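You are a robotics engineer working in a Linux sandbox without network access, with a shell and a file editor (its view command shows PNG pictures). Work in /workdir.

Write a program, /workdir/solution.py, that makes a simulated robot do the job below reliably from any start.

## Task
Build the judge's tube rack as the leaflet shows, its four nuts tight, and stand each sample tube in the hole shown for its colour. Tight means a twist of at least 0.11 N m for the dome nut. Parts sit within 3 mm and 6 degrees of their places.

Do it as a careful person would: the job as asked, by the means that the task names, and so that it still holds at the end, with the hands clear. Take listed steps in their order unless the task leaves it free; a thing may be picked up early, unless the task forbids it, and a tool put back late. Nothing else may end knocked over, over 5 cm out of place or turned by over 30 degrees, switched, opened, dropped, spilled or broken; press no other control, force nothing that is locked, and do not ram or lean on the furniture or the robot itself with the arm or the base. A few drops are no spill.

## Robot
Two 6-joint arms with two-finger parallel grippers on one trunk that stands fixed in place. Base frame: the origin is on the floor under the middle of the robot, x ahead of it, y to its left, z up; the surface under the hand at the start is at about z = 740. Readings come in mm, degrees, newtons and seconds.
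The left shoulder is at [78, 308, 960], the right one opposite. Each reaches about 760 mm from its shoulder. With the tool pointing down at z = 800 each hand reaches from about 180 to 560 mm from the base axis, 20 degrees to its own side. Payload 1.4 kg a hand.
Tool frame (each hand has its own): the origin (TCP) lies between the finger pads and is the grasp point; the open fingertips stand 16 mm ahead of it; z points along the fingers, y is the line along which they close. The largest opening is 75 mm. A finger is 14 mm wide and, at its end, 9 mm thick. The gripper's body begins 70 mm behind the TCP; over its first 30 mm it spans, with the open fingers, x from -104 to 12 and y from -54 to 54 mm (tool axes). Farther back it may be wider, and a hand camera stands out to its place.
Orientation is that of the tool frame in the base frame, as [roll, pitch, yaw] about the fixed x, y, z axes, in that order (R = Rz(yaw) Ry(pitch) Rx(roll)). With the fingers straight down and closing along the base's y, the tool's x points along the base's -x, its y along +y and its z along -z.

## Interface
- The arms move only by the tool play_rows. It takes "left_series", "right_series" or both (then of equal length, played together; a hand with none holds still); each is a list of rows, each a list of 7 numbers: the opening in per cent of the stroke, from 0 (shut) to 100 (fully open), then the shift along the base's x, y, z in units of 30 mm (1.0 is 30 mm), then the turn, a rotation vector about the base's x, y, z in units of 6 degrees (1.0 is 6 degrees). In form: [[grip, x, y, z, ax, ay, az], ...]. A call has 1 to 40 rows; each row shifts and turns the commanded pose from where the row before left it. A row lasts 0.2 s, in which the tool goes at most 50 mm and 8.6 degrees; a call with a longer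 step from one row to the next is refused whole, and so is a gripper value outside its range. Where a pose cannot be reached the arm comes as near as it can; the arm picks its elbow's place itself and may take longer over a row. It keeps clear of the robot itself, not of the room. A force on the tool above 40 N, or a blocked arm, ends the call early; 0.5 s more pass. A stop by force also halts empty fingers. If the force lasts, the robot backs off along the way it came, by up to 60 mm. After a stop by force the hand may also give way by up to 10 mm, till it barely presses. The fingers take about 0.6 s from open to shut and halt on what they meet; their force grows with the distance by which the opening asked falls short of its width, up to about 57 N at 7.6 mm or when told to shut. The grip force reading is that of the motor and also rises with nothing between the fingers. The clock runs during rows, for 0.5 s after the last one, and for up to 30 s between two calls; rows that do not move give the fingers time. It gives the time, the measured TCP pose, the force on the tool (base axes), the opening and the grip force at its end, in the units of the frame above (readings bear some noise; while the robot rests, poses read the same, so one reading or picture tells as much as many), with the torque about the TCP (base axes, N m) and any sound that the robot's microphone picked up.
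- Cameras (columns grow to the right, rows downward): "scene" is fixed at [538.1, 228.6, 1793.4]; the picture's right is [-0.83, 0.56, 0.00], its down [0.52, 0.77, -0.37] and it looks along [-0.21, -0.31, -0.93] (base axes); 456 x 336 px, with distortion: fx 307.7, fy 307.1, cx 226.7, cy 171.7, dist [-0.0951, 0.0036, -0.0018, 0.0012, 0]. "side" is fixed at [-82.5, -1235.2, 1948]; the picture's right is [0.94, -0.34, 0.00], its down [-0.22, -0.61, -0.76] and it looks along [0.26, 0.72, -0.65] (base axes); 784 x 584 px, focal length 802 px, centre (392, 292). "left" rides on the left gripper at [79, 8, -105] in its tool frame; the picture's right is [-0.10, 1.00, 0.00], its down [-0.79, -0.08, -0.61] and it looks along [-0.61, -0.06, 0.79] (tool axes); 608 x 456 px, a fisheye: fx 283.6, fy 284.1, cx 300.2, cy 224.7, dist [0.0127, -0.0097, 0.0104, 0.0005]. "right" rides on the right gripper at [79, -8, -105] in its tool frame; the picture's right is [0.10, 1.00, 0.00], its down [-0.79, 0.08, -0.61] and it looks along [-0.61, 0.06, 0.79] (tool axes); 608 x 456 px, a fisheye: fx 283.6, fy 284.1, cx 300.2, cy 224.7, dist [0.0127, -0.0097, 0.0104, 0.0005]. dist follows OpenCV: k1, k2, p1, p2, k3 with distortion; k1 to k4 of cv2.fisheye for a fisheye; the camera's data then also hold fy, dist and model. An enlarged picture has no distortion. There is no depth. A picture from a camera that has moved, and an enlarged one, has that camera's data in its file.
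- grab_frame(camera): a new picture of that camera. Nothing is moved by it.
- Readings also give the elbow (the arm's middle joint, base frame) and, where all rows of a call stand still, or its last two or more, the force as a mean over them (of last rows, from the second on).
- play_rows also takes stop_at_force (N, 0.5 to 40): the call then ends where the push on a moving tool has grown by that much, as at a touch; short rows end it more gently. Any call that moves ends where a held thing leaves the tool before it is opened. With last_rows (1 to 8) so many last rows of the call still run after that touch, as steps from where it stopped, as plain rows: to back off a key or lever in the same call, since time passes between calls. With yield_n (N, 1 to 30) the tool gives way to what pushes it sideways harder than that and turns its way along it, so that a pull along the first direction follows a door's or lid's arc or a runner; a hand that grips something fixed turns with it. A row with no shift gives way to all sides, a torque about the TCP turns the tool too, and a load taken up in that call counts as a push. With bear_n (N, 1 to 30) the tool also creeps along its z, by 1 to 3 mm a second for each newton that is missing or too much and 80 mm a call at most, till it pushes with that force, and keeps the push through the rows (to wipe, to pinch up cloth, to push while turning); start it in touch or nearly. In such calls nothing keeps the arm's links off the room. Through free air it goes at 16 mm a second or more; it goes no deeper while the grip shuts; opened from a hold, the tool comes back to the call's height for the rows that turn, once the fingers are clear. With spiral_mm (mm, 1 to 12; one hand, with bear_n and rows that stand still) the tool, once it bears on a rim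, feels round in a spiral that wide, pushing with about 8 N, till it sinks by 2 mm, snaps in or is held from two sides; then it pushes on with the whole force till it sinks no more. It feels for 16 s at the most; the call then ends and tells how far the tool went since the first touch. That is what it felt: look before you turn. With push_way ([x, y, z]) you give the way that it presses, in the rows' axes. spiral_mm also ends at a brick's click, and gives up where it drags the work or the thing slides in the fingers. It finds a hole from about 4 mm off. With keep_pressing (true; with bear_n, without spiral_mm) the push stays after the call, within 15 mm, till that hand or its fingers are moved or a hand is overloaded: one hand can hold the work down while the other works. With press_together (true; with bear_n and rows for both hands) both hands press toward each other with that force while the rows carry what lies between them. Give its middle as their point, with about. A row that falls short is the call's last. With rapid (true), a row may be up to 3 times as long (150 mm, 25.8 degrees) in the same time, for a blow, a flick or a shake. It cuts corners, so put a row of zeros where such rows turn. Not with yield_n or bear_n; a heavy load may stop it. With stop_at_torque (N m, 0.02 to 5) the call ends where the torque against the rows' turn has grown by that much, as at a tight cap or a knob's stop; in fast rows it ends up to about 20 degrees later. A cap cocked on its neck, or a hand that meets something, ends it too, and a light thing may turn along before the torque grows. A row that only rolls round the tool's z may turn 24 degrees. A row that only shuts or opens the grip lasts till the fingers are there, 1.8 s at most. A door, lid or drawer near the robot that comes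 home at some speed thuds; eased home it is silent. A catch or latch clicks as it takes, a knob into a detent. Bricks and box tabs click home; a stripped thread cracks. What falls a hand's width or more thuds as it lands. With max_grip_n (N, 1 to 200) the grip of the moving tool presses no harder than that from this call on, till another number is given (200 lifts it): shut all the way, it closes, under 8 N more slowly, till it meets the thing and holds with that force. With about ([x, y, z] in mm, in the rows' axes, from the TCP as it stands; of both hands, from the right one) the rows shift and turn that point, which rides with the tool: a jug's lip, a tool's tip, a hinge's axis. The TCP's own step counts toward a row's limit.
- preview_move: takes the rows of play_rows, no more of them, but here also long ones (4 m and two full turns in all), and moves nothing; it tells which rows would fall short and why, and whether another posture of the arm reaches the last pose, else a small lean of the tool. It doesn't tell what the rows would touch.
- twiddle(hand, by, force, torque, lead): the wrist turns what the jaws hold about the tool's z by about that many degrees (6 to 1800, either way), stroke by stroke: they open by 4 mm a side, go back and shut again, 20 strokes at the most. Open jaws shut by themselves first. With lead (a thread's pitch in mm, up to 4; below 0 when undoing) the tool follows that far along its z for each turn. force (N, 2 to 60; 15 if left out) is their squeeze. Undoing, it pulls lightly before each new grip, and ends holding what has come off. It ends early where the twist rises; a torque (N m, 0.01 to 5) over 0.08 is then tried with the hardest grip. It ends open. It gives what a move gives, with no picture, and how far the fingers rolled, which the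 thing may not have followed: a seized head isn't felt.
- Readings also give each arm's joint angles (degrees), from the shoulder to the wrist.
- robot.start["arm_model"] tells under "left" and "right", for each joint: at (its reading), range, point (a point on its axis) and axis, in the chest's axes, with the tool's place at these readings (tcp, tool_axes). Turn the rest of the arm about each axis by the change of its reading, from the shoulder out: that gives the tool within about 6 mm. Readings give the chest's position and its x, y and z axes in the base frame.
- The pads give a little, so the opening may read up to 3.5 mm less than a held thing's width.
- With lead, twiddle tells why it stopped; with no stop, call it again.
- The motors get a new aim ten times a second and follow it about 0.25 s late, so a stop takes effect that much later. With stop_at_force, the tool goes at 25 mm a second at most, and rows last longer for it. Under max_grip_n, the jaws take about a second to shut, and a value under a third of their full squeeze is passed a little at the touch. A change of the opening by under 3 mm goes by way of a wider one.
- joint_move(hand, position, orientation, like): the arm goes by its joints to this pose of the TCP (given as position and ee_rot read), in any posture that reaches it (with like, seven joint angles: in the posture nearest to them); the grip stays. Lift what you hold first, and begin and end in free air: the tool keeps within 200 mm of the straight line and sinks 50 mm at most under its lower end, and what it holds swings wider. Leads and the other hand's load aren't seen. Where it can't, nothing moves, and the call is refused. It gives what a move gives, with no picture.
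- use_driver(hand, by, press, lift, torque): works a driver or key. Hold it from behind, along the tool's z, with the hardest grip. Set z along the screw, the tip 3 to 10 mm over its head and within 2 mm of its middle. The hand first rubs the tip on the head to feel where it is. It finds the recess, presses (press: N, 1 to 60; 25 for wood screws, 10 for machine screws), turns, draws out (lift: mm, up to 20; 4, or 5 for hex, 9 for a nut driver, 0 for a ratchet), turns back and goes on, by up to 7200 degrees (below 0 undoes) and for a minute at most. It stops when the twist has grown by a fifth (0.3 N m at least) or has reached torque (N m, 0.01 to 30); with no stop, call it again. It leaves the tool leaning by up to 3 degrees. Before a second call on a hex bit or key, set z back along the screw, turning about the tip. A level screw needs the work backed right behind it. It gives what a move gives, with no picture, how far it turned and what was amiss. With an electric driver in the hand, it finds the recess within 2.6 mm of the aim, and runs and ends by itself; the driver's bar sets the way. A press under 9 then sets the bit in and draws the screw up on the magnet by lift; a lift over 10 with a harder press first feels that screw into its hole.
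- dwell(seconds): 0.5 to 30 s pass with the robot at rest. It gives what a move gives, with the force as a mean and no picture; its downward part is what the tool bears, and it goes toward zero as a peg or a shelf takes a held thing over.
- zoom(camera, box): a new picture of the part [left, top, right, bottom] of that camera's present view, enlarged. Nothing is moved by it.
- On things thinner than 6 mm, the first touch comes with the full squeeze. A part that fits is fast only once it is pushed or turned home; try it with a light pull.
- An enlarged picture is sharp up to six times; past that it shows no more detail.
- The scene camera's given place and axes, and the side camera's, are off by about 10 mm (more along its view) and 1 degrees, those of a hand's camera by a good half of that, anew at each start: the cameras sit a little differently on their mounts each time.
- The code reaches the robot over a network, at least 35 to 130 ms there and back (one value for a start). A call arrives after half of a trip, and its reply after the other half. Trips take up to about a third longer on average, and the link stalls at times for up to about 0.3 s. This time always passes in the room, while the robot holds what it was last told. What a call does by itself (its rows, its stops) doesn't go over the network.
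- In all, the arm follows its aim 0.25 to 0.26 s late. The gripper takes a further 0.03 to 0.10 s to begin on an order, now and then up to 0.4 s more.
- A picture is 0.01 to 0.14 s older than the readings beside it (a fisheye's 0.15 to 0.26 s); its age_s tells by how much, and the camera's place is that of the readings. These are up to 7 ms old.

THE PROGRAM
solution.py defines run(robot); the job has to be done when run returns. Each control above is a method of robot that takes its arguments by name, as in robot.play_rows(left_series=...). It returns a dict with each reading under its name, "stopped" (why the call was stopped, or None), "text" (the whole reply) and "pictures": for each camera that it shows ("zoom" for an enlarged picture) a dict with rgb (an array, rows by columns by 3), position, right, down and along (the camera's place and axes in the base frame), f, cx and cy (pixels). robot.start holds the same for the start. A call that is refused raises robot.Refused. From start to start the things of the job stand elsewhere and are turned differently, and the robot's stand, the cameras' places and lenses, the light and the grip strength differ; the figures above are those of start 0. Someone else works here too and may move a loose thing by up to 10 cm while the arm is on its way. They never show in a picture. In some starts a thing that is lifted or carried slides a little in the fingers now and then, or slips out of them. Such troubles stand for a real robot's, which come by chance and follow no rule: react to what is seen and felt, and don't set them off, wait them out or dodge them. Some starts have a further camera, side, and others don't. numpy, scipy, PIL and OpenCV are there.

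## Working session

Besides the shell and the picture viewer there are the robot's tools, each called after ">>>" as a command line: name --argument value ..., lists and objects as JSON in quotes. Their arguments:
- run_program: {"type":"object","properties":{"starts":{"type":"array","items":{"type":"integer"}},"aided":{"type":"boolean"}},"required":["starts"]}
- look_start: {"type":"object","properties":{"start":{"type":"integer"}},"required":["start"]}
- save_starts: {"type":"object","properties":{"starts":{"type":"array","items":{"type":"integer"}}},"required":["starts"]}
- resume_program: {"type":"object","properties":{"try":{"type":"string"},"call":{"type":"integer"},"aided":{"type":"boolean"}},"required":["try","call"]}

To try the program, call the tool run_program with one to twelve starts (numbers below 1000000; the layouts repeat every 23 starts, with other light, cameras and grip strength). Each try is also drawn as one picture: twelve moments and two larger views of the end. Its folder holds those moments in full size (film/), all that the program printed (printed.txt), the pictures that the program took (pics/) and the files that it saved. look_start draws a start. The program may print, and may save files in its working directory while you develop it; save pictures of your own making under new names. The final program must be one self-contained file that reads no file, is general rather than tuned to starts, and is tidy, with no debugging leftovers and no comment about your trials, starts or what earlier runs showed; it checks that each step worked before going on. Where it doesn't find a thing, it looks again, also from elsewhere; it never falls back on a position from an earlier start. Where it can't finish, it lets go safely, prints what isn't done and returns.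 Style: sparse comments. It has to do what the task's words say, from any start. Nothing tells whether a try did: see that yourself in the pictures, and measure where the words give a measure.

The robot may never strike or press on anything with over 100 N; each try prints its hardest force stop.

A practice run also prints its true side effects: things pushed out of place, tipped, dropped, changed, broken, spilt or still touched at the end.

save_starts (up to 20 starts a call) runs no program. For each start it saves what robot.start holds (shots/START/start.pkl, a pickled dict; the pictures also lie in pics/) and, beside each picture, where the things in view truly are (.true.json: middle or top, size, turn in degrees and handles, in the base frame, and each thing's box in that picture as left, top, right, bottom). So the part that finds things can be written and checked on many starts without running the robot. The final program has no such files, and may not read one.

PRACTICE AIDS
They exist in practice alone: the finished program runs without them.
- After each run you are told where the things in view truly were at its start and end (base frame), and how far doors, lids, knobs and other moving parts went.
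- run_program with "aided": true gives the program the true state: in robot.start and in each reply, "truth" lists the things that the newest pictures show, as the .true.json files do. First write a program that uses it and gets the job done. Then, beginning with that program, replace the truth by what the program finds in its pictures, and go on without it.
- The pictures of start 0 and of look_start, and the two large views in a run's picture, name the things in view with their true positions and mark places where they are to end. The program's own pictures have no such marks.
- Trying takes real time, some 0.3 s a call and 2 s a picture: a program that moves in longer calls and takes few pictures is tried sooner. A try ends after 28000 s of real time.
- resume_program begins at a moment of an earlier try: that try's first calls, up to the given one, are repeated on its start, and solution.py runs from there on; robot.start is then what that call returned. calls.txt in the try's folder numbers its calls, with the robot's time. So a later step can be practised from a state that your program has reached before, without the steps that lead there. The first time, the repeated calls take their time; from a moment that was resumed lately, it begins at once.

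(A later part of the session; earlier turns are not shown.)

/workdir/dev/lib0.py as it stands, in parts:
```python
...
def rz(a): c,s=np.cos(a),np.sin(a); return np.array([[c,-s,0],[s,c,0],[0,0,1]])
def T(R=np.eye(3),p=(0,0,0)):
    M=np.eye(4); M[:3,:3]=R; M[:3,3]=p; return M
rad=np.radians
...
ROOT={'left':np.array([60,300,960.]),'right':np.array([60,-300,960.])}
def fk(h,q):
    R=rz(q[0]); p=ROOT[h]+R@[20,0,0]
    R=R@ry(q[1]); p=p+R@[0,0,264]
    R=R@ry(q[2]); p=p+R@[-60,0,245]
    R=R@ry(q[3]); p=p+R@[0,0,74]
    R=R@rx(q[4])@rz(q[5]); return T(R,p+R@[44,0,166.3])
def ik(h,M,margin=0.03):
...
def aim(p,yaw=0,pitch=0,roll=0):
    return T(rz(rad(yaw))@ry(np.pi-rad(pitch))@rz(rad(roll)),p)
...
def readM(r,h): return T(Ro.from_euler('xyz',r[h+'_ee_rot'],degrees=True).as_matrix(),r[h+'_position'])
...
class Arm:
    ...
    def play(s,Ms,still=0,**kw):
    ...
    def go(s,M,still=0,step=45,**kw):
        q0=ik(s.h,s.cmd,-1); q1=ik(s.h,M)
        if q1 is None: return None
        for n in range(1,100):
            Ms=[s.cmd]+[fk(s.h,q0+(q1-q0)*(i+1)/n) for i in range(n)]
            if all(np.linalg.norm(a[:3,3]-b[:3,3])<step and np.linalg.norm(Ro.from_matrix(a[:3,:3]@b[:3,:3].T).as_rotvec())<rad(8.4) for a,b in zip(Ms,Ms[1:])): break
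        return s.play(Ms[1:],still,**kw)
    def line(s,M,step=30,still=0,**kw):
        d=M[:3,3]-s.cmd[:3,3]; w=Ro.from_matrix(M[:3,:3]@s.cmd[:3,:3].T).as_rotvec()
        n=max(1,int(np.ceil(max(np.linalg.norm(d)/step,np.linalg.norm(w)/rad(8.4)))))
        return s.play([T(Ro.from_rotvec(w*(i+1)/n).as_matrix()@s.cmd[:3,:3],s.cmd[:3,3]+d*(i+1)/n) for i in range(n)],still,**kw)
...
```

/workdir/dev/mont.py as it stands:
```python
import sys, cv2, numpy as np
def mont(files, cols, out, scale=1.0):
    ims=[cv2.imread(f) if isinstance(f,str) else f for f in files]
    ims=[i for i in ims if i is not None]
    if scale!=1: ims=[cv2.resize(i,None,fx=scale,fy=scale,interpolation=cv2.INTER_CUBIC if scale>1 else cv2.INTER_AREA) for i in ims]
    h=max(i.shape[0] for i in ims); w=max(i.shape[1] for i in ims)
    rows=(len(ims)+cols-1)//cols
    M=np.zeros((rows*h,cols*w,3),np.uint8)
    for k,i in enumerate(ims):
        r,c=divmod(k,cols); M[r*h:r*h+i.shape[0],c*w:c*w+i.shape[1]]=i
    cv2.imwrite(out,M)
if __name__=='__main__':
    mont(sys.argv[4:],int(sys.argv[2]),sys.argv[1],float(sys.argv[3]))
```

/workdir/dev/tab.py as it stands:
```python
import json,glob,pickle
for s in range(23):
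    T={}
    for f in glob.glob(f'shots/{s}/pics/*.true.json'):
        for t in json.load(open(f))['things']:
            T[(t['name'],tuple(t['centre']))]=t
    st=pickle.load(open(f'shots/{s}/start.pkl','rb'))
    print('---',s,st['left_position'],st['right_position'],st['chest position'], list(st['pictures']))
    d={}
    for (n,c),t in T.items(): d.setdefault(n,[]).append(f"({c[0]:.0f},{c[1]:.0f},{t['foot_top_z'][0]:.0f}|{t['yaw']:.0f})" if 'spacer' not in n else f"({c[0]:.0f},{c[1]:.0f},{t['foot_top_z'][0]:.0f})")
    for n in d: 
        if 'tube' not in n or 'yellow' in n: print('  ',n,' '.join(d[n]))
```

```bash
cd /workdir; ls runs; for r in runs/00[678]*; do head -8 $r/printed.txt | cut -c1-400; tail -3 $r/printed.txt; done
```

```text
002_start1
004_start1
005_start1
006_start0
006_start1
006_start7
<class 'list'> [{'name': 'rack base', 'centre': [318.0, -94.0, 779.0], 'size': [148.0, 72.0, 79.0], 'yaw': 54.0, 'tilt': 0, 'foot_top_z': [740.0, 819.0]}, {'name': 'short spacer', 'centre': [239.0, 337.0, 747.0], 'size': [12.0, 12.0, 14.0], 'yaw': -73.0, 'tilt': 0, 'foot_top_z': [740.0, 754.0]}, {'name': 'long spa
left [291.48 415.13 973.86] [291.7, 415.1, 973.6] [-0.05  0.05  0.   -0.04 -0.02  0.05]
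right [ 298.77 -257.95 1011.71] [298.9, -258.0, 1011.5] [ 0.04  0.02  0.02 -0.04  0.09  0.04]
left 1 [-0.14  0.85  0.79] [-2.5, 1.9, -1.1] 7.6 6
left 2 [-0.6   1.51 -2.57] [-2.4, 1.4, -1.0] 10.6 9
left 3 [-0.55 -0.98  0.35] [2.9, -1.8, 0.8] 13.8 14
left 4 [-0.99  1.12 -0.52] [-3.8, 3.6, -0.6] 15.4 17
left 5 [-1.23  0.42  0.26] [-4.1, 2.3, -0.4] 18.6 21
right 20 [-0.06  2.01  0.43] [6.7, 2.0, 1.5] 121.9 156
right 21 [-0.37  0.96 -0.92] [-0.9, -0.3, 0.3] 126.1 160
right 22 [0.61 1.08 0.29] [-5.7, -1.7, -2.0] 129.5 164
<class 'list'> [{'name': 'rack base', 'centre': [352.0, 1.0, 779.0], 'size': [148.0, 72.0, 79.0], 'yaw': -148.0, 'tilt': 0, 'foot_top_z': [740.0, 819.0]}, {'name': 'short spacer', 'centre': [483.0, 324.0, 755.0], 'size': [12.0, 12.0, 14.0], 'yaw': 112.0, 'tilt': 0, 'foot_top_z': [748.0, 762.0]}, {'name': 'long spa
left [303.37 140.2  975.2 ] [303.6, 140.4, 975.2] [ 0.02  0.03 -0.04  0.02 -0.05  0.02]
right [ 309.98 -125.51  974.97] [310.3, -125.8, 975.3] [-0.03 -0.04 -0.04  0.01  0.07 -0.03]
left 1 [0.1  0.23 0.43] [0.4, 0.0, 1.2] 8.8 5
left 2 [ 0.46 -0.99  0.21] [0.2, -0.4, 0.9] 14.1 11
left 3 [-0.79 -1.65 -0.49] [1.7, -1.7, 2.1] 15.7 15
left 4 [-0.02 -0.11 -0.09] [-10.5, 0.5, -2.1] 18.3 19
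left 5 [-0.   -0.29 -1.27] [5.8, -1.5, 1.1] 20.3 22
right 20 [ 0.47 -0.05  0.16] [-2.8, -3.6, -0.7] 115.9 156
right 21 [ 0.12 -1.46 -0.71] [2.0, 1.4, 1.0] 118.3 159
right 22 [-0.65 -1.29 -1.42] [6.1, 1.4, 1.3] 120.2 162
<class 'list'> [{'name': 'rack base', 'centre': [622.0, -178.0, 779.0], 'size': [148.0, 72.0, 79.0], 'yaw': -91.0, 'tilt': 0, 'foot_top_z': [740.0, 819.0]}, {'name': 'short spacer', 'centre': [327.0, -3.0, 747.0], 'size': [12.0, 12.0, 14.0], 'yaw': -123.0, 'tilt': 0, 'foot_top_z': [740.0, 754.0]}, {'name': 'long s
left [318.22 101.61 975.14] [318.0, 101.6, 975.3] [-0.01 -0.09  0.08 -0.06  0.05  0.09]
right [ 339.3  -201.86  975.28] [339.1, -201.9, 975.4] [ 0.01 -0.1   0.09 -0.05  0.01  0.01]
left 1 [-1.49  0.3   2.51] [-2.5, 2.2, -1.1] 7.6 4
left 2 [ 1.    0.73 -0.57] [-3.4, 4.2, -1.6] 13.7 11
left 3 [-0.59  0.13 -0.01] [2.9, -2.8, 0.5] 18.1 16
left 4 [ 0.76 -0.75 -0.31] [2.0, -1.0, -0.1] 22.1 21
left 5 [-0.34 -0.29  1.51] [-2.9, 1.7, -1.0] 27.0 26
right 20 [ 0.76 -0.65 -0.74] [-0.8, -1.5, -2.1] 118.9 152
right 21 [0.72 0.69 0.79] [-2.2, -0.9, -0.6] 124.0 156
right 22 [ 0.56 -0.03 -0.09] [2.0, 1.8, -0.2] 126.8 160
```

```bash
cd /workdir; python3 dev/mont.py dev/m.png 3 1 runs/006_start0/pics/00[125]_left.png runs/006_start0/pics/02[456]_right.png runs/006_start7/pics/00[124]_left.png; python3 -c "
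import pickle
l=pickle.load(open('runs/006_start0/log.pkl','rb'))
print(l[0]['truth'][9:11])"
```

```text
[{'name': 'holed acrylic plate', 'centre': [454.0, -120.0, 756.0], 'size': [148.0, 58.0, 4.0], 'yaw': -99.0, 'tilt': 0, 'foot_top_z': [754.0, 758.0]}, {'name': 'holed acrylic plate', 'centre': [543.0, -134.0, 756.0], 'size': [148.0, 58.0, 4.0], 'yaw': -99.0, 'tilt': 0, 'foot_top_z': [754.0, 758.0]}][ WARN:0@0.025] global loadsave.cpp:275 findDecoder imread_('runs/006_start0/pics/02[456]_right.png'): can't open/read file: check file path/integrity
[ WARN:0@0.025] global loadsave.cpp:275 findDecoder imread_('runs/006_start7/pics/00[124]_left.png'): can't open/read file: check file path/integrity
```

View /workdir/dev/m.png

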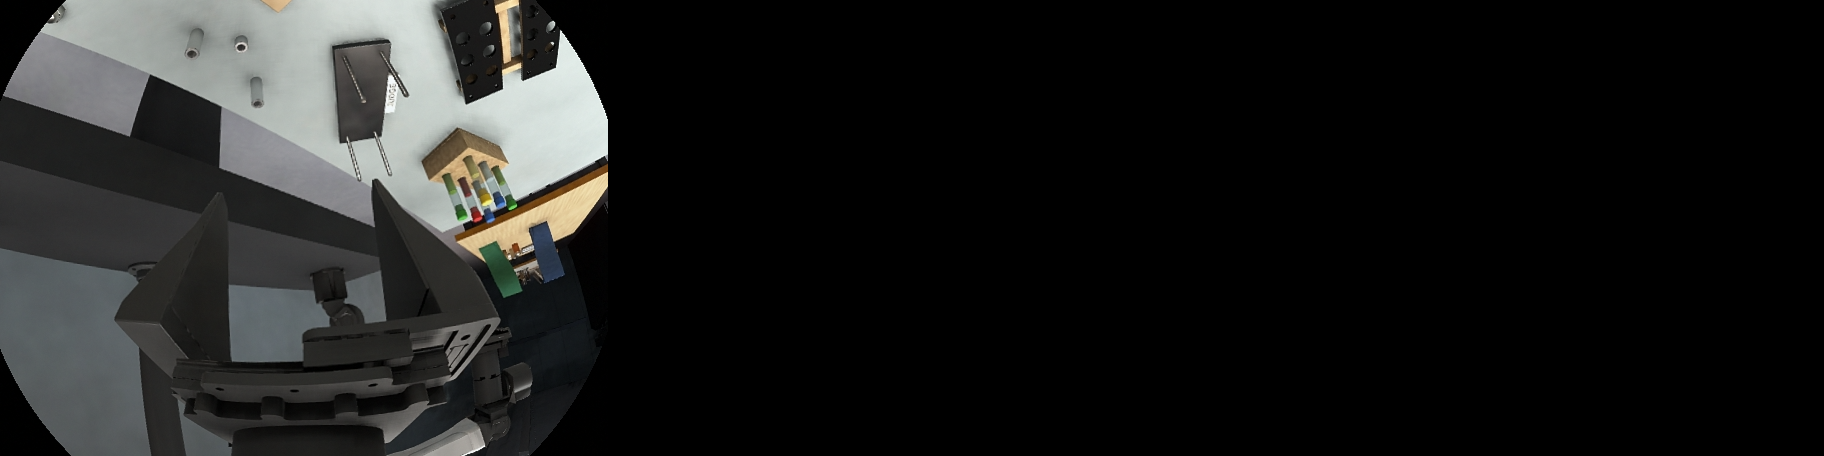

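```bash
cd /workdir; cat > dev/vis0.py <<'EOF'
from lib0 import *
from scipy.optimize import least_squares
inv=np.linalg.inv
def ap(M,P): return np.asarray(P)@M[:3,:3].T+M[:3,3]
def expm(x): return T(Ro.from_rotvec(x[3:]).as_matrix(),x[:3])
def logm(M): return np.r_[M[:3,3],Ro.from_matrix(M[:3,:3]).as_rotvec()]
class Pic:
    def __init__(s,d):
        s.rgb=d['rgb']; s.f=np.array([d['f'],d.get('fy',d['f'])]); s.c=np.array([d['cx'],d['cy']])
        s.k=d['dist'] if d.get('model')=='fisheye' else None
        U,_,V=np.linalg.svd(np.c_[d['right'],d['down'],d['along']]); s.M=T(U@V,d['position'])
        s.g=s.rgb.astype(np.float32).mean(2)
    def pix(s,P):
        if s.k is None: return P[...,:2]/np.maximum(P[...,2:],1e-3)*s.f+s.c
        r=np.maximum(np.hypot(P[...,0],P[...,1]),1e-9); t=np.arctan2(r,P[...,2]); t2=t*t; k=s.k
        return P[...,:2]*(t*(1+t2*(k[0]+t2*(k[1]+t2*(k[2]+t2*k[3]))))/r)[...,None]*s.f+s.c
    def ray(s,uv):
        x=(np.asarray(uv,float)-s.c)/s.f
        if s.k is None:
            d=np.concatenate([x,np.ones_like(x[...,:1])],-1); return d/np.linalg.norm(d,axis=-1,keepdims=True)
        r=np.maximum(np.hypot(x[...,0],x[...,1]),1e-9); t=r.copy(); k=s.k
        for _ in range(6): t2=t*t; t=r/(1+t2*(k[0]+t2*(k[1]+t2*(k[2]+t2*k[3]))))
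        return np.concatenate([x*(np.sin(t)/r)[...,None],np.cos(t)[...,None]],-1)
def samp(im,uv):
    u=uv.reshape(-1,uv.shape[-2],2).astype(np.float32)
    return cv2.remap(im,u[...,0],u[...,1],cv2.INTER_LINEAR,borderMode=cv2.BORDER_REPLICATE).reshape(uv.shape[:-1]+im.shape[2:])
def outline(step=3):
    P=[];N=[]
    for sx in (1,-1):
        for y in np.arange(-27,28,step): P.append((74*sx,y));N.append((sx,0))
        for x in np.arange(-72,73,step): P.append((x,29*sx));N.append((0,sx))
    return P,N
def plate_edges():
    P,N=outline()
    for x in (-32,0,32):
        for y in (-14.5,14.5):
            for a in np.arange(16)*np.pi/8: P.append((x+9*np.cos(a),y+9*np.sin(a)));N.append((-np.cos(a),-np.sin(a)))
    return np.c_[P,np.zeros(len(P))],np.c_[N,np.zeros(len(P))]
PE,PN=plate_edges()
def sil(C,P,N,th):
    face=np.sum((C-P)*N,1)>0
    return P-np.outer(face,[0,0,th]),face
def handmask(uv): 
    u,v=uv[...,0],uv[...,1]
    return (u>2)&(u<605)&(v>2)&(np.hypot(u-300,v-225)<300)&(v<330)&~((v>172)&(u>110)&(u<510)&(np.abs(np.abs(u-300)-75-(v-172)*0.3)<12+(v-172)*0.5))
def search(pic,Mc,P,N,w,pol=1):
    Tn=np.cross(N,[0,0,1.])
    uv=pic.pix(ap(Mc,P)); t=pic.pix(ap(Mc,P+0.1*Tn))-uv; n=np.c_[t[:,1],-t[:,0]]; n/=np.linalg.norm(n,axis=1,keepdims=True)
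    n*=np.sign(np.sum(n*(pic.pix(ap(Mc,P+0.1*N))-uv),1))[:,None]
    s=np.arange(-w-1,w+1.01,0.5); tt=np.c_[-n[:,1],n[:,0]]
    pr=sum(samp(pic.g,uv[:,None]+n[:,None]*s[None,:,None]+tt[:,None]*o) for o in (-1,0,1))/3
    G=(pr[:,2:]-pr[:,:-2]); s=s[1:-1]
    G=G if pol else abs(G)
    i=np.clip(np.argmax(G*np.exp(-0.5*(s/w)**2),1),1,len(s)-2); k=np.arange(len(P))
    a,b,c=G[k,i-1],G[k,i],G[k,i+1]
    d=s[i]+0.5*np.clip(0.5*(a-c)/np.minimum(a-2*b+c,-1e-6),-1,1)
    return uv+n*d[:,None],n,(b>4)&handmask(uv),d
def fit(pic,Mc,P0,N,th,ws=(6,4,3,2,2)):
    for w in ws:
        P,face=sil(inv(Mc)[:3,3],P0,N,th)
        z,n,ok,d=search(pic,Mc,P,N,w)
        if ok.sum()<30: return None,0,0
        def res(x): return np.sum((pic.pix(ap(Mc@expm(x),P[ok]))-z[ok])*n[ok],1)
        o=least_squares(res,np.zeros(6),loss='cauchy',f_scale=w/6,x_scale=[1,1,1,.01,.01,.01]); Mc=Mc@expm(o.x)
    return Mc,(np.abs(o.fun)<0.5).sum()/len(P),(P[ok][np.abs(o.fun)<0.8],z[ok][np.abs(o.fun)<0.8],n[ok][np.abs(o.fun)<0.8])
def coarse(pic,Mc,P0,N,th,rng=50):
    gx=cv2.Sobel(cv2.GaussianBlur(pic.g,(0,0),1.3),cv2.CV_32F,1,0); gy=cv2.Sobel(cv2.GaussianBlur(pic.g,(0,0),1.3),cv2.CV_32F,0,1)
    m=np.hypot(gx,gy)+30; G=np.dstack([gx/m,gy/m]); best=(-9,)
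    P,face=sil(inv(Mc)[:3,3],P0,N,th); P=P[::2];N=N[::2]
    for a in rad([-6,-3,0,3,6]):
      for dz in (-12,0,12):
        M=Mc@T(rz(a),(0,0,dz)); uv=pic.pix(ap(M,P)); t=pic.pix(ap(M,P+0.1*np.cross(N,[0,0,1.])))-uv; n=np.c_[t[:,1],-t[:,0]]; n/=np.linalg.norm(n,axis=1,keepdims=True)
        n*=np.sign(np.sum(n*(pic.pix(ap(M,P+0.1*N))-uv),1))[:,None]
        o=np.stack(np.meshgrid(*[np.arange(-rng,rng+1,2.)]*2),-1).reshape(-1,2)
        sc=np.sum(samp(G,uv[None]+o[:,None])*n[None],(1,2))/len(P); i=np.argmax(sc)
        if sc[i]>best[0]:
            c=uv.mean(0); r=Ro.align_vectors(pic.ray(c+o[i])[None],pic.ray(c)[None])[0].as_matrix()
            best=(sc[i],T(r)@M)
    return best
EOF
cat > dev/cal0.py <<'EOF'
from vis0 import *
import sys
for s in (0,1,7):
    log=pickle.load(open(f'../runs/006_start{s}/log.pkl','rb')); out=[]; ims=[]
    pl=sorted([o for o in log[0]['truth'] if 'plate' in o['name']],key=lambda o:o['centre'][0])
    c=np.mean([o['centre'] for o in pl],0); c[2]=758; W=T(rz(rad(pl[0]['yaw'])),c)
    P=np.r_[PE+[0,45,0],PE-[0,45,0]]; N=np.r_[PN,PN]
    for k,e in enumerate(log):
        pic=Pic(e['pic']); sc,M=coarse(pic,inv(pic.M)@W,P,N,4,36)
        M,q,d=fit(pic,M,P,N,4)
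        if M is None: continue
        C=W@inv(M); X=inv(e['M'])@pic.M; Tt=C@inv(X)
        err=np.r_[Tt[:3,3]-e['M'][:3,3],np.degrees(logm(inv(e['M'])@Tt)[3:])]
        if s==0: print(e['h'],k,round(sc,2),round(q,2),np.degrees(e['q']).round(),err.round(1))
        out.append(dict(h=e['h'],q=e['q'],M=e['M'],C=C,X=X,qual=q,d=d,W=W,pic={a:b for a,b in e['pic'].items()},k=k,F=e['F']))
        im=pic.rgb[:,:,::-1].copy()
        for u in pic.pix(ap(M,d[0])): cv2.circle(im,tuple(np.round(u).astype(int)),0,(0,0,255),-1)
        ims.append(im[:330])
    pickle.dump(out,open(f'cal{s}.pkl','wb'))
    if s==0:
        from mont import mont; mont(ims[:9],3,'m.png')
EOF
cd dev; time python3 cal0.py
```

```text
left 0 0.47 0.42 [-38.  16.  98.  64.  28.  93.] [-8.1 -4.4  8.9 -1.5 -0.6 -0.6]
left 1 0.44 0.52 [-39.  59.  36.  48.  12.  18.] [-0.6  0.7  2.6  0.6 -1.2 -0.4]
left 2 0.7 0.83 [-40.  33.  78.  62. -14. -58.] [ 1.7  1.3  1.4  1.7  0.8 -1.3]
left 3 0.44 0.47 [-32.  50.  50.  75. -12. -69.] [-0.8  0.8  2.7  1.   0.4 -1.8]
left 4 0.39 0.42 [-28.  52.  46.  41.  12.   5.] [-1.3  0.4  5.7  0.9 -1.3 -0.2]
left 5 0.63 0.72 [-31.  39.  60.  50.  23.  28.] [-0.7 -1.   5.5  0.2 -1.6 -0.2]
left 6 0.5 0.56 [-40.  40.  72.  40. -28. -30.] [ 0.9  1.5  4.4  1.5  0.2 -1.1]
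left 7 0.57 0.68 [-32.  39.  70.  32.   4.   9.] [-0.7 -1.7  5.4  1.  -1.2 -0.3]
left 8 0.77 0.92 [-68.  20.  91.  35. -37. -40.] [-4.6 -4.2  0.6  1.3  0.4 -0.7]
left 10 0.55 0.69 [-37.  48.  49.  81.  23.  81.] [-3.3 -5.4  1.8 -1.3 -1.8 -0.5]
left 11 0.58 0.68 [-50.  38.  64.  53.  14.  31.] [-3.4 -4.8  2.2  0.4 -1.5 -0.4]
left 12 0.52 0.71 [-45.  54.  33.  71.  10.  32.] [ 0.5 -5.   7.  -0.1 -2.4 -0.6]
left 13 0.76 0.85 [-51.  38.  61.  78. -17. -83.] [-0.5 -0.3  0.1  0.9  1.4 -1.4]
left 14 0.25 0.16 [-65.  32.  73.  32.   4.   4.] [-2.4 -6.1 -5.6  0.3 -0.9  0. ]
left 15 0.43 0.38 [-58.  34.  78.  61.  14.  60.] [-6.2 -6.6 -0.4 -0.4 -1.7 -0.6]
left 16 0.42 0.39 [-60.  36.  66.  48.  15.  18.] [-3.1 -3.6  1.7  0.5 -1.  -0.4]
left 17 0.62 0.64 [-57.  40.  66.  35.   5.  -1.] [-3.2 -2.7  0.3  1.  -0.7 -0.2]
left 18 0.59 0.71 [-34.  37.  69.  53.  27.  50.] [-1.5 -2.7  4.6 -0.4 -1.7 -0.3]
left 19 0.53 0.6 [-45.  34.  69.  38.   5.   6.] [-4.  -2.1  1.7  0.9 -1.  -0.3]
left 20 0.12 0.09 [-40.  40.  62.  30.  14.  11.] [-5.8  0.5  5.8 -0.2 -1.2 -0.1]
left 21 0.7 0.85 [-45.  32.  73.  71. -24. -81.] [-1.   0.9  1.5  0.8  1.4 -1.5]
right 22 0.69 0.87 [49. 33. 79. 66. -0. -7.] [ 3.5  4.1  3.1  2.2 -2.3 -5.3]
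right 23 0.2 0.27 [36. 52. 38. 70. -1.  4.] [-1.7 -5.4  6.5  0.9 -3.4 -5.8]
right 24 0.45 0.5 [41. 35. 75. 45.  2. 10.] [-1.8 -1.3  3.9  1.4 -3.1 -5.4]
right 25 0.12 0.09 [25. 42. 52. 56. 20. 36.] [ -50.2  -72.9 -142.2  -68.1  -75.7  -48.6]
right 26 0.23 0.34 [ 18.   1. 122.  23.  36.  44.] [-14.2  -0.3   6.4  -1.4  -2.8  -3.6]
right 28 0.69 0.81 [ 45.   7. 107.  37.   7.   4.] [-1.7 -0.4  8.8  1.4 -2.6 -5.2]
right 30 0.61 0.81 [40. 28. 77. 50. 16. 39.] [-9.  -0.1  6.4 -0.5 -3.  -4.7]
right 31 0.34 0.61 [  6.  25.  79.  63. -39. -78.] [ 9.5 -2.4  6.4  2.4  0.9 -6.9]
right 32 0.23 0.24 [ 19.  34.  68.  82.  23. 107.] [27.8 35.4  4.   7.6 -7.3 -3.8]
right 33 0.31 0.57 [ 26.  25.  80.  72.  -6. -71.] [10.1  5.7  7.3  3.3  0.8 -5.5]
right 34 0.35 0.63 [ 25.  46.  56.  73. -14. -70.] [ 9.7  5.7  6.3  3.   0.6 -6.1]
right 35 0.24 0.3 [ 25.  28.  82.  64. -14. -59.] [15.4 10.9 25.7  1.8  5.3 -6.2]
right 36 0.35 0.66 [ 10.  46.  60.  65. -38. -82.] [ 9.7 -1.1  6.5  2.6  1.7 -7.1]
right 38 0.33 0.39 [ 33.   5. 111.  58. -17. -67.] [ 9.8  5.1  7.4  3.1  0.5 -6.2]
right 40 0.29 0.48 [ 27.  34.  78.  61. -10. -62.] [ 9.7  3.7  8.9  2.9  0.1 -5.8]
right 41 0.33 0.3 [12. 25. 80. 74. -0. 91.] [76.8 12.6 32.2 18.7  2.5 -3.5]
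right 42 0.49 0.76 [  1.  30.  84.  36. -17. -36.] [ 1.3 -7.3  9.6  2.5 -1.6 -6. ]
right 43 0.24 0.4 [14. 34. 76. 55. 18. 60.] [-12.   -0.3   6.2  -2.2  -2.8  -4.1]
real	0m28.947s
user	0m26.890s
sys	0m7.120s
```

View /workdir/dev/m.png

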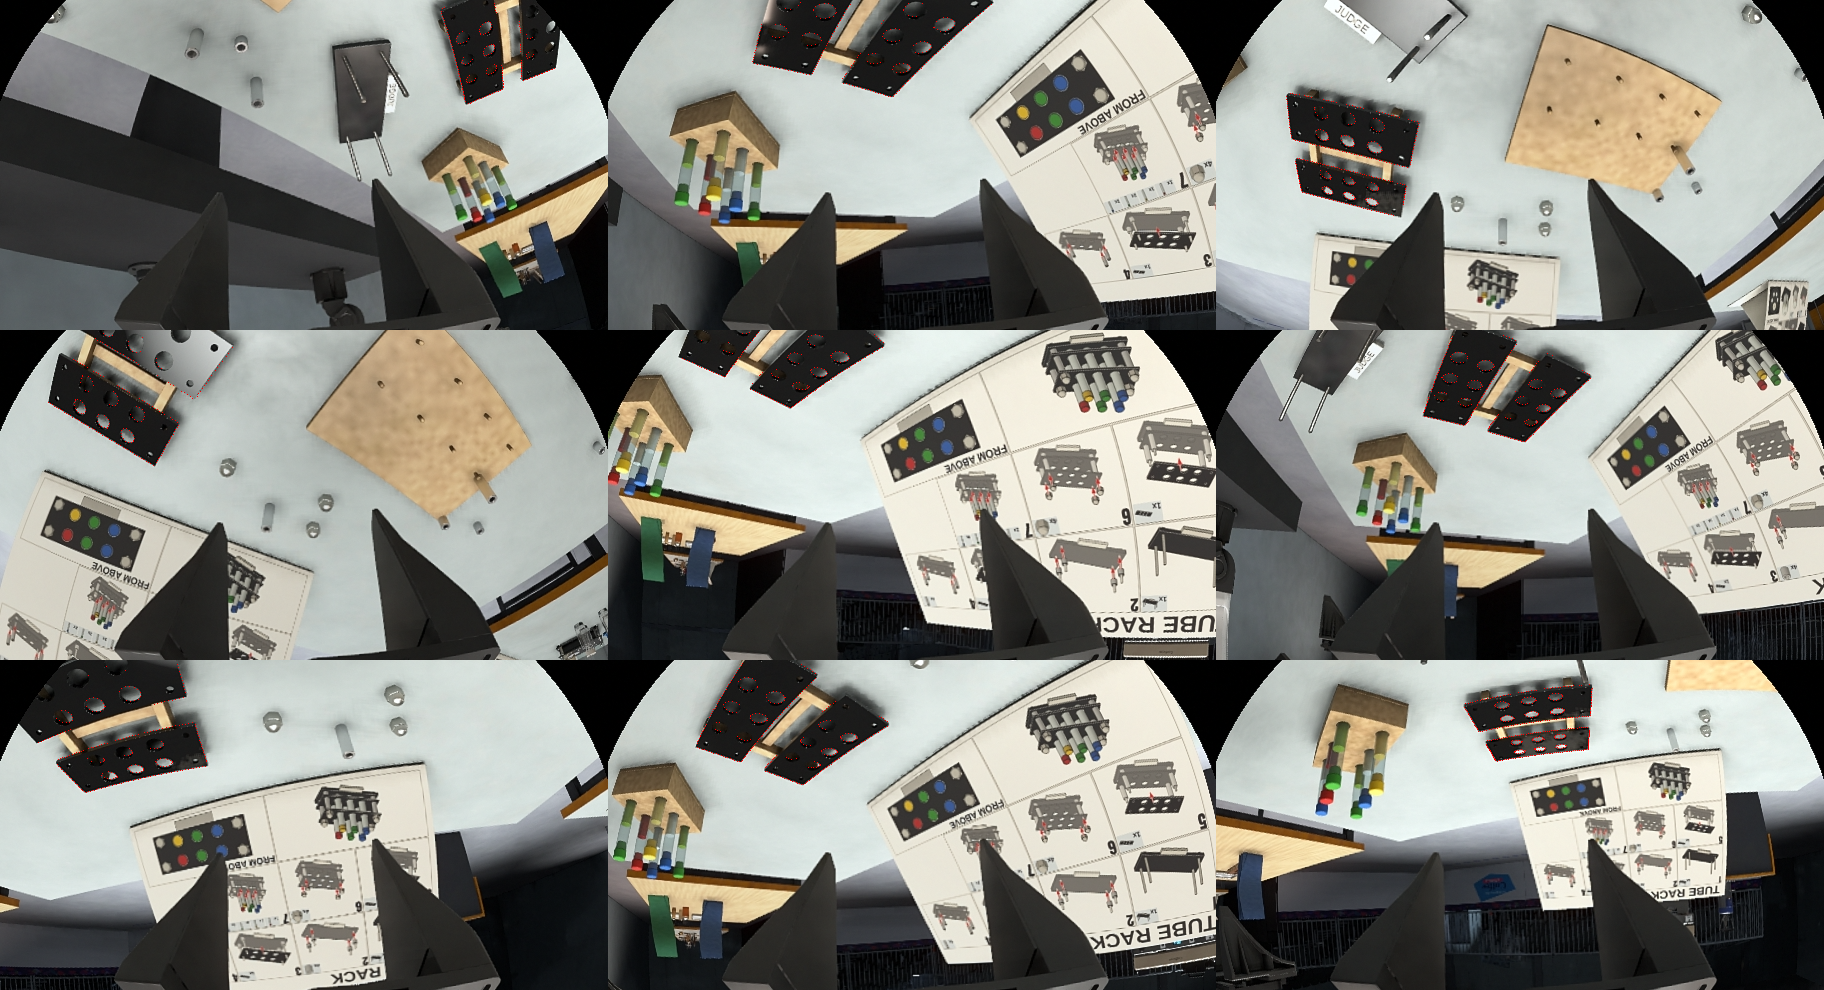

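```bash
cd /workdir/dev; cat > cal1.py <<'EOF'
from vis0 import *
def frames(h,q,geo=None):
    F=[]; R=np.eye(3); p=ROOT[h].copy()
    offs=[(0,0,0),(20,0,0),(0,0,264),(-60,0,245),(0,0,74),(0,0,35)]; fs=[rz,ry,ry,ry,rx,rz]
    for j in range(6):
        p=p+R@offs[j]; R=R@fs[j](q[j]); F.append(T(R,p))
    return F,T(R,p+R@[44,0,131.3])
AX=[2,1,1,1,0,2]
def grav(h,q):
    F,M=frames(h,q); m=[0,1.4,1.0,0.45,0.4,0.7]; c=[(0,0,0),(0,0,132),(-50,0,125),(-10,0,55),(0,0,10),(10,0,45)]
    t=np.zeros(6)
    for j in range(6):
        for k in range(j,6): t[j]+=np.cross(ap(F[k],c[k])-F[j][:3,3],[0,0,-9.81e-3*m[k]])@F[j][:3,AX[j]]
    return t
names=['off','mount','W','sag','gain','sin','play','root']
sig=dict(off=[rad(3)]*6,mount=[4,4,4,.015,.015,.015],W=[.5,.5,.008],sag=[.002,.002,.002,.01,.02,.02],gain=[.02]*6,sin=[.01]*12,play=[.005]*6,root=[3,3,3,.01,.01])
for s in (0,1,7):
  D=pickle.load(open(f'cal{s}.pkl','rb'))
  for h in ROOT:
    E=[e for e in D if e['h']==h]
    for i,e in enumerate(E):
        e['dir']=np.sign(e['q']-E[i-1]['q']) if i and E[i-1]['k']==e['k']-1 else np.zeros(6)
    E=[e for e in E if e['qual']>0.35]; X=E[0]['X']
    for e in E:
        e['p']=Pic(e['pic']); e['t']=grav(h,e['q']); e['q']=ik(h,e['M'],-1)
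        P,z,n=e['d']; M=inv(e['C'])@e['W']
        f=lambda x: np.sum((e['p'].pix(ap(expm(x)@M,P))-z)*n,1)
        J=np.array([(f(np.eye(6)[i]*1e-5)-f(np.zeros(6)))/1e-5 for i in range(6)]).T
        cov=inv(J.T@J)*1.0**2+np.diag([.1,.1,.1,.0005,.0005,.0005])**2
        e['L']=np.linalg.cholesky(inv(cov)).T
    for use in (['off','mount','W'],['off','mount','W','sag'],['off','mount','W','sag','root'],['off','mount','W','sag','gain'],['off','mount','W','sag','sin'],['off','mount','W','sag','play']):
        S=np.concatenate([sig[u] for u in use])
        def unpack(x):
            d={u:np.zeros(len(sig[u])) for u in names}; i=0
            for u in use: d[u]=x[i:i+len(sig[u])]*sig[u]; i+=len(sig[u])
            return d
        def errs(x):
            d=unpack(x); out=[]
            for e in E:
                q=e['q']; q=q+d['off']+d['sag']*e['t']+d['gain']*q+d['sin'][:6]*np.sin(2*q)+d['sin'][6:]*np.cos(2*q)+d['play']*e['dir']
                C=T(p=ROOT[h])@expm(np.r_[d['root'],0])@T(p=-ROOT[h])@fk(h,q)@X@expm(d['mount']); W=e['W']@T(rz(d['W'][2]),(*d['W'][:2],0))
                out.append(logm(inv(C)@W@inv(e['W'])@e['C']))
            return np.array(out)
        o=least_squares(lambda x:np.r_[np.concatenate([e['L']@r for e,r in zip(E,errs(x))]),x],np.zeros(len(S)),loss='soft_l1',f_scale=2)
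        r=errs(o.x); d=unpack(o.x)
        print(s,h,len(E),use[-1],'cost %.0f'%o.cost,np.median(abs(r[:,:3]),0),np.degrees(np.median(abs(r[:,3:]),0)))
        if use[-1]=='sag': print('     off',np.degrees(d['off']),'mount',d['mount'][:3],np.degrees(d['mount'][3:]),'sag',np.degrees(d['sag']))
        elif use[-1] in('gain','play'): print('     ',np.degrees(d[use[-1]]))
EOF
time python3 cal1.py
```

```text
0 left 19 W cost 372 [1.72 1.39 1.48] [0.29 0.21 0.34]
0 left 19 sag cost 335 [1.27 1.48 1.75] [0.24 0.24 0.33]
     off [ 0.68 -0.76 -1.09 -2.05  1.91 -0.48] mount [0.66 5.81 1.37] [0.05 0.26 0.09] sag [ 0.    0.05  0.41 -0.22  0.91 -0.31]
0 left 19 root cost 234 [0.83 0.68 0.46] [0.1  0.07 0.08]
0 left 19 gain cost 300 [1.25 1.2  1.73] [0.24 0.21 0.28]
      [ 0.74 -0.82 -1.   -1.39 -0.82  0.13]
0 left 19 sin cost 265 [1.35 1.31 1.84] [0.2  0.24 0.26]
0 left 19 play cost 296 [1.44 1.07 1.37] [0.2  0.21 0.26]
      [-0.04  0.01  0.05 -0.13 -0.06 -0.12]
0 right 12 W cost 125 [1.47 0.91 0.61] [0.19 0.09 0.15]
0 right 12 sag cost 118 [1.39 1.16 0.53] [0.22 0.13 0.2 ]
     off [ 0.62 -0.63  1.57 -3.41  1.15 -4.88] mount [-5.33  2.82 -7.38] [ 0.29 -0.31 -0.06] sag [ 0.    0.04 -0.16  0.29  0.11 -0.02]
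0 right 12 root cost 56 [0.32 0.61 0.49] [0.15 0.09 0.1 ]
0 right 12 gain cost 89 [2.04 1.79 0.6 ] [0.29 0.29 0.28]
      [ 0.89  1.46 -0.38 -0.01  0.91 -0.02]
0 right 12 sin cost 73 [1.94 1.58 0.59] [0.21 0.22 0.29]
0 right 12 play cost 98 [1.02 1.23 0.67] [0.21 0.11 0.17]
      [-0.07 -0.07 -0.09 -0.07  0.02 -0.04]
1 left 17 W cost 189 [0.66 1.31 0.99] [0.14 0.21 0.13]
1 left 17 sag cost 161 [0.55 1.15 1.02] [0.16 0.13 0.13]
     off [-0.97 -0.6   0.14  0.25 -2.33 -2.46] mount [-1.99  7.5  -6.44] [-0.04  0.1   0.08] sag [-0.    0.04  0.14 -0.04 -0.15  0.36]
1 left 17 root cost 142 [0.61 1.47 0.81] [0.19 0.12 0.17]
1 left 17 gain cost 141 [0.95 1.02 0.89] [0.11 0.1  0.12]
      [-0.45 -1.56  0.14  0.24 -0.21 -0.1 ]
1 left 17 sin cost 106 [0.68 1.46 0.62] [0.11 0.12 0.15]
1 left 17 play cost 144 [0.52 1.16 0.9 ] [0.15 0.12 0.12]
      [-0.04 -0.04 -0.03 -0.03 -0.05 -0.07]
1 right 10 W cost 121 [0.66 1.81 0.76] [0.22 0.11 0.08]
1 right 10 sag cost 106 [0.52 2.15 0.55] [0.18 0.07 0.14]
     off [-0.03 -0.43 -1.36 -1.62  0.08 -0.63] mount [ 1.73  2.06 -2.73] [-0.63  0.41  0.03] sag [-0.    0.05  0.3   0.08  0.95 -0.48]
1 right 10 root cost 76 [0.58 1.49 0.99] [0.16 0.06 0.08]
1 right 10 gain cost 59 [0.55 1.32 0.92] [0.13 0.12 0.13]
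      [ 0.87  0.21  0.09  0.01 -0.15  0.09]
1 right 10 sin cost 42 [0.58 1.09 0.87] [0.11 0.12 0.13]
1 right 10 play cost 90 [0.65 1.84 0.98] [0.14 0.13 0.13]
      [-0.05 -0.07 -0.13 -0.2   0.11 -0.06]
7 left 13 W cost 430 [1.52 1.09 0.8 ] [0.25 0.22 0.3 ]
7 left 13 sag cost 421 [1.41 1.03 0.66] [0.21 0.21 0.23]
     off [-0.04 -0.49  0.43  1.07 -0.52 -0.12] mount [-2.28 -0.16  2.89] [-0.48  0.11  0.36] sag [ 0.    0.04  0.02  0.19  1.18 -0.24]
7 left 13 root cost 304 [0.67 0.78 0.38] [0.11 0.12 0.11]
7 left 13 gain cost 366 [1.2  0.68 0.57] [0.2  0.14 0.18]
      [-0.74  1.58  0.44  0.95 -1.38  0.07]
7 left 13 sin cost 332 [0.62 0.91 0.58] [0.18 0.14 0.14]
7 left 13 play cost 326 [1.65 0.7  1.17] [0.21 0.22 0.18]
      [-0.16  0.    0.01  0.02 -0.27 -0.18]
7 right 10 W cost 146 [1.3  1.93 1.52] [0.2  0.23 0.17]
7 right 10 sag cost 128 [1.49 2.37 1.48] [0.24 0.25 0.26]
     off [ 0.31 -1.64  0.58 -2.    0.34  0.11] mount [ 2.64 -2.17 -6.28] [-0.54  0.18 -0.15] sag [ 0.    0.06  0.09  0.05  0.39 -0.04]
7 right 10 root cost 50 [0.66 0.75 0.51] [0.1  0.1  0.09]
7 right 10 gain cost 102 [1.3  2.49 1.24] [0.24 0.27 0.27]
      [ 0.79  0.22 -0.88 -0.4  -0.54  0.04]
7 right 10 sin cost 89 [1.01 2.44 1.23] [0.26 0.18 0.21]
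7 right 10 play cost 103 [0.87 1.76 1.02] [0.18 0.22 0.23]
      [ 0.02 -0.05 -0.2  -0.12 -0.09 -0.03]
real	1m11.838s
user	1m11.856s
sys	0m0.184s
```

```bash
cd /workdir
cat dev/lib0.py > solution.py; cat >> solution.py <<'EOF'
def run(robot):
    import sys; sys.path.insert(0,'.')
    A={h:Arm(robot,h) for h in ROOT}; L,R=A['left'],A['right']; log=[]
    def shot(tag,box=None):
        g=robot.zoom(camera='right',box=box) if box else robot.grab_frame(camera='right')
        r=R.play([],1); log.append(dict(tag=tag,pic=list(g['pictures'].values())[0],L=readM(r,'left'),R=readM(r,'right'),op=r['left_opening']))
    print(L.go(aim([400,150,930],-25)) is None)
    print(R.go(aim([390,-90,1010],70,80)) is None)
    for yaw,g in ((0,100),(90,100),(90,20),(-90,100)):
        L.g=g
        for y in (yaw,yaw-10,yaw-20):
            if L.go(aim([420,150,930],y),still=3): break
        shot((y,g),[170,0,430,200])
    L.g=30
    L.go(aim([420,60,930],0),still=3); shot('near',[240,30,360,150]); shot('all')
    L.go(aim([400,60,930],-90),still=3); shot('near',[240,30,360,150])
    pickle.dump(log,open('log.pkl','wb'))
EOF
```

```text
(no output)
```

>>> run_program --starts '[10]'

```text
start 10: the program ran to its end; ended at 30 s after 22 calls; force stops 0; side effects: none; picture: runs/007_start10/film.png
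truly, at the start (base frame, mm): rack base middle [415.0, 47.0, 779.0], turned -94.0 degrees; short spacer middle [606.0, 254.0, 747.0], turned -2.0 degrees; long spacer middle [459.0, 438.0, 759.0], turned -141.0 degrees; short spacer middle [344.0, -12.0, 747.0], turned -15.0 degrees; long spacer middle [505.0, 366.0, 767.0], turned -158.0 degrees; short spacer middle [535.0, 65.0, 747.0], turned -77.0 degrees; long spacer middle [599.0, 213.0, 759.0], turned -116.0 degrees; short spacer middle [349.0, 131.0, 747.0], turned 146.0 degrees; long spacer middle [295.0, -38.0, 759.0], turned 80.0 degrees; holed acrylic plate middle [505.0, -57.0, 756.0], turned -88.0 degrees; holed acrylic plate middle [595.0, -53.0, 756.0], turned -88.0 degrees; blue-capped sample tube middle [399.0, -224.0, 802.0], turned -74.0 degrees; blue-capped sample tube middle [364.0, -281.0, 802.0], turned -74.0 degrees; green-capped sample tube middle [339.0, -195.0, 802.0], turned -74.0 degrees; green-capped sample tube middle [412.0, -267.0, 802.0], turned -74.0 degrees; yellow-capped sample tube middle [387.0, -181.0, 802.0], turned -74.0 degrees
truly, at the end (base frame, mm): rack base middle [415.0, 47.0, 779.0], turned -94.0 degrees; short spacer middle [606.0, 254.0, 747.0], turned -2.0 degrees; long spacer middle [459.0, 438.0, 759.0], turned -141.0 degrees; short spacer middle [344.0, -12.0, 747.0], turned -15.0 degrees; long spacer middle [505.0, 366.0, 767.0], turned -158.0 degrees; short spacer middle [535.0, 65.0, 747.0], turned -77.0 degrees; long spacer middle [599.0, 213.0, 759.0], turned -116.0 degrees; short spacer middle [349.0, 131.0, 747.0], turned 146.0 degrees; long spacer middle [295.0, -38.0, 759.0], turned 80.0 degrees; holed acrylic plate middle [505.0, -57.0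, 756.0], turned -88.0 degrees; holed acrylic plate middle [595.0, -53.0, 756.0], turned -88.0 degrees; blue-capped sample tube middle [399.0, -224.0, 802.0], turned -74.0 degrees; blue-capped sample tube middle [364.0, -281.0, 802.0], turned -74.0 degrees; green-capped sample tube middle [339.0, -195.0, 802.0], turned -74.0 degrees; green-capped sample tube middle [412.0, -267.0, 802.0], turned -74.0 degrees; yellow-capped sample tube middle [387.0, -181.0, 802.0], turned -74.0 degrees
False
False
```

```bash
cd /workdir/dev; cat > hand0.py <<'EOF'
from vis0 import *
from mont import mont
import glob
log=pickle.load(open(sorted(glob.glob('../runs/*_start10'))[-1]+'/log.pkl','rb'))
ims=[]
for e in log:
    print(e['tag'],e['op'],e['pic']['f'])
    ims.append(np.uint8(255*(e['pic']['rgb'][:,:,::-1]/255.)**0.6))
mont(ims,4,'m.png',0.75)
EOF
python3 hand0.py
```

```text
(0, 100) 75.0 475.9
(90, 100) 75.0 475.9
(90, 20) 14.7 475.9
(-90, 100) 74.8 475.9
near 22.6 1089.2
all 22.6 283.6
near 22.6 1089.2
```

View /workdir/dev/m.png

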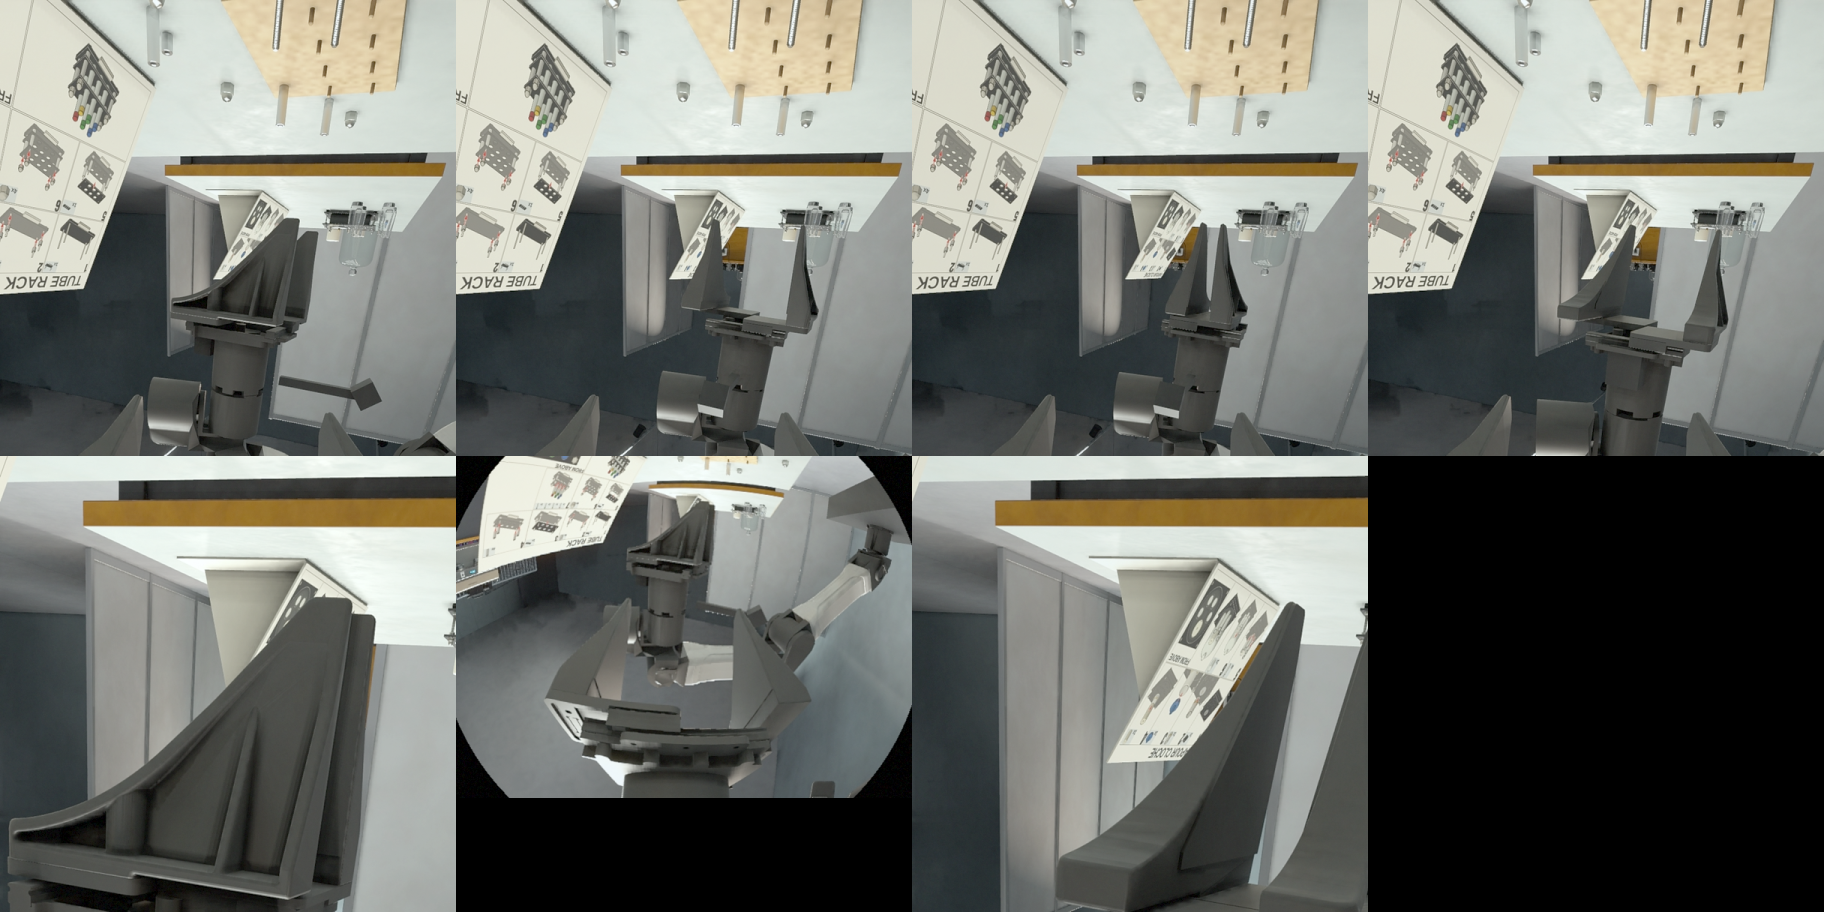

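```bash
cd /workdir/dev; cat > hand1.py <<'EOF'
from vis0 import *
from mont import mont
import glob
log=pickle.load(open('../runs/007_start10/log.pkl','rb'))
def rect(e,ax,val,r0,r1,s):
    pic=Pic(e['pic']); a,b=np.meshgrid(np.arange(*r0,1/s),np.arange(*r1,1/s))
    P=np.stack([a,a*0+val,b] if ax=='x' else [a*0+val,a,b],-1)
    im=samp(pic.rgb,pic.pix(ap(inv(pic.M)@e['L'],P)))
    im=np.uint8(255*(im[:,:,::-1]/255.)**0.6).copy()
    for v in range(-300,300,20):
        x=int((v-r0[0])*s); y=int((v-r1[0])*s)
        cv2.line(im,(x,0),(x,9999),(0,200,255) if v==0 else (200,160,0),1); cv2.line(im,(0,y),(9999,y),(0,200,255) if v==0 else (200,160,0),1)
        cv2.putText(im,str(v),(x+2,12),0,0.4,(0,0,255)); cv2.putText(im,str(v),(2,y-2),0,0.4,(0,0,255))
    return im
mont([rect(log[0],'x',0,(-140,130),(-200,40),2.4),rect(log[4],'x',-11,(-110,30),(-80,40),4.6),rect(log[2],'y',0,(-60,60),(-100,40),4)],3,'m.png')
EOF
python3 hand1.py
```

```text
(no output)
```

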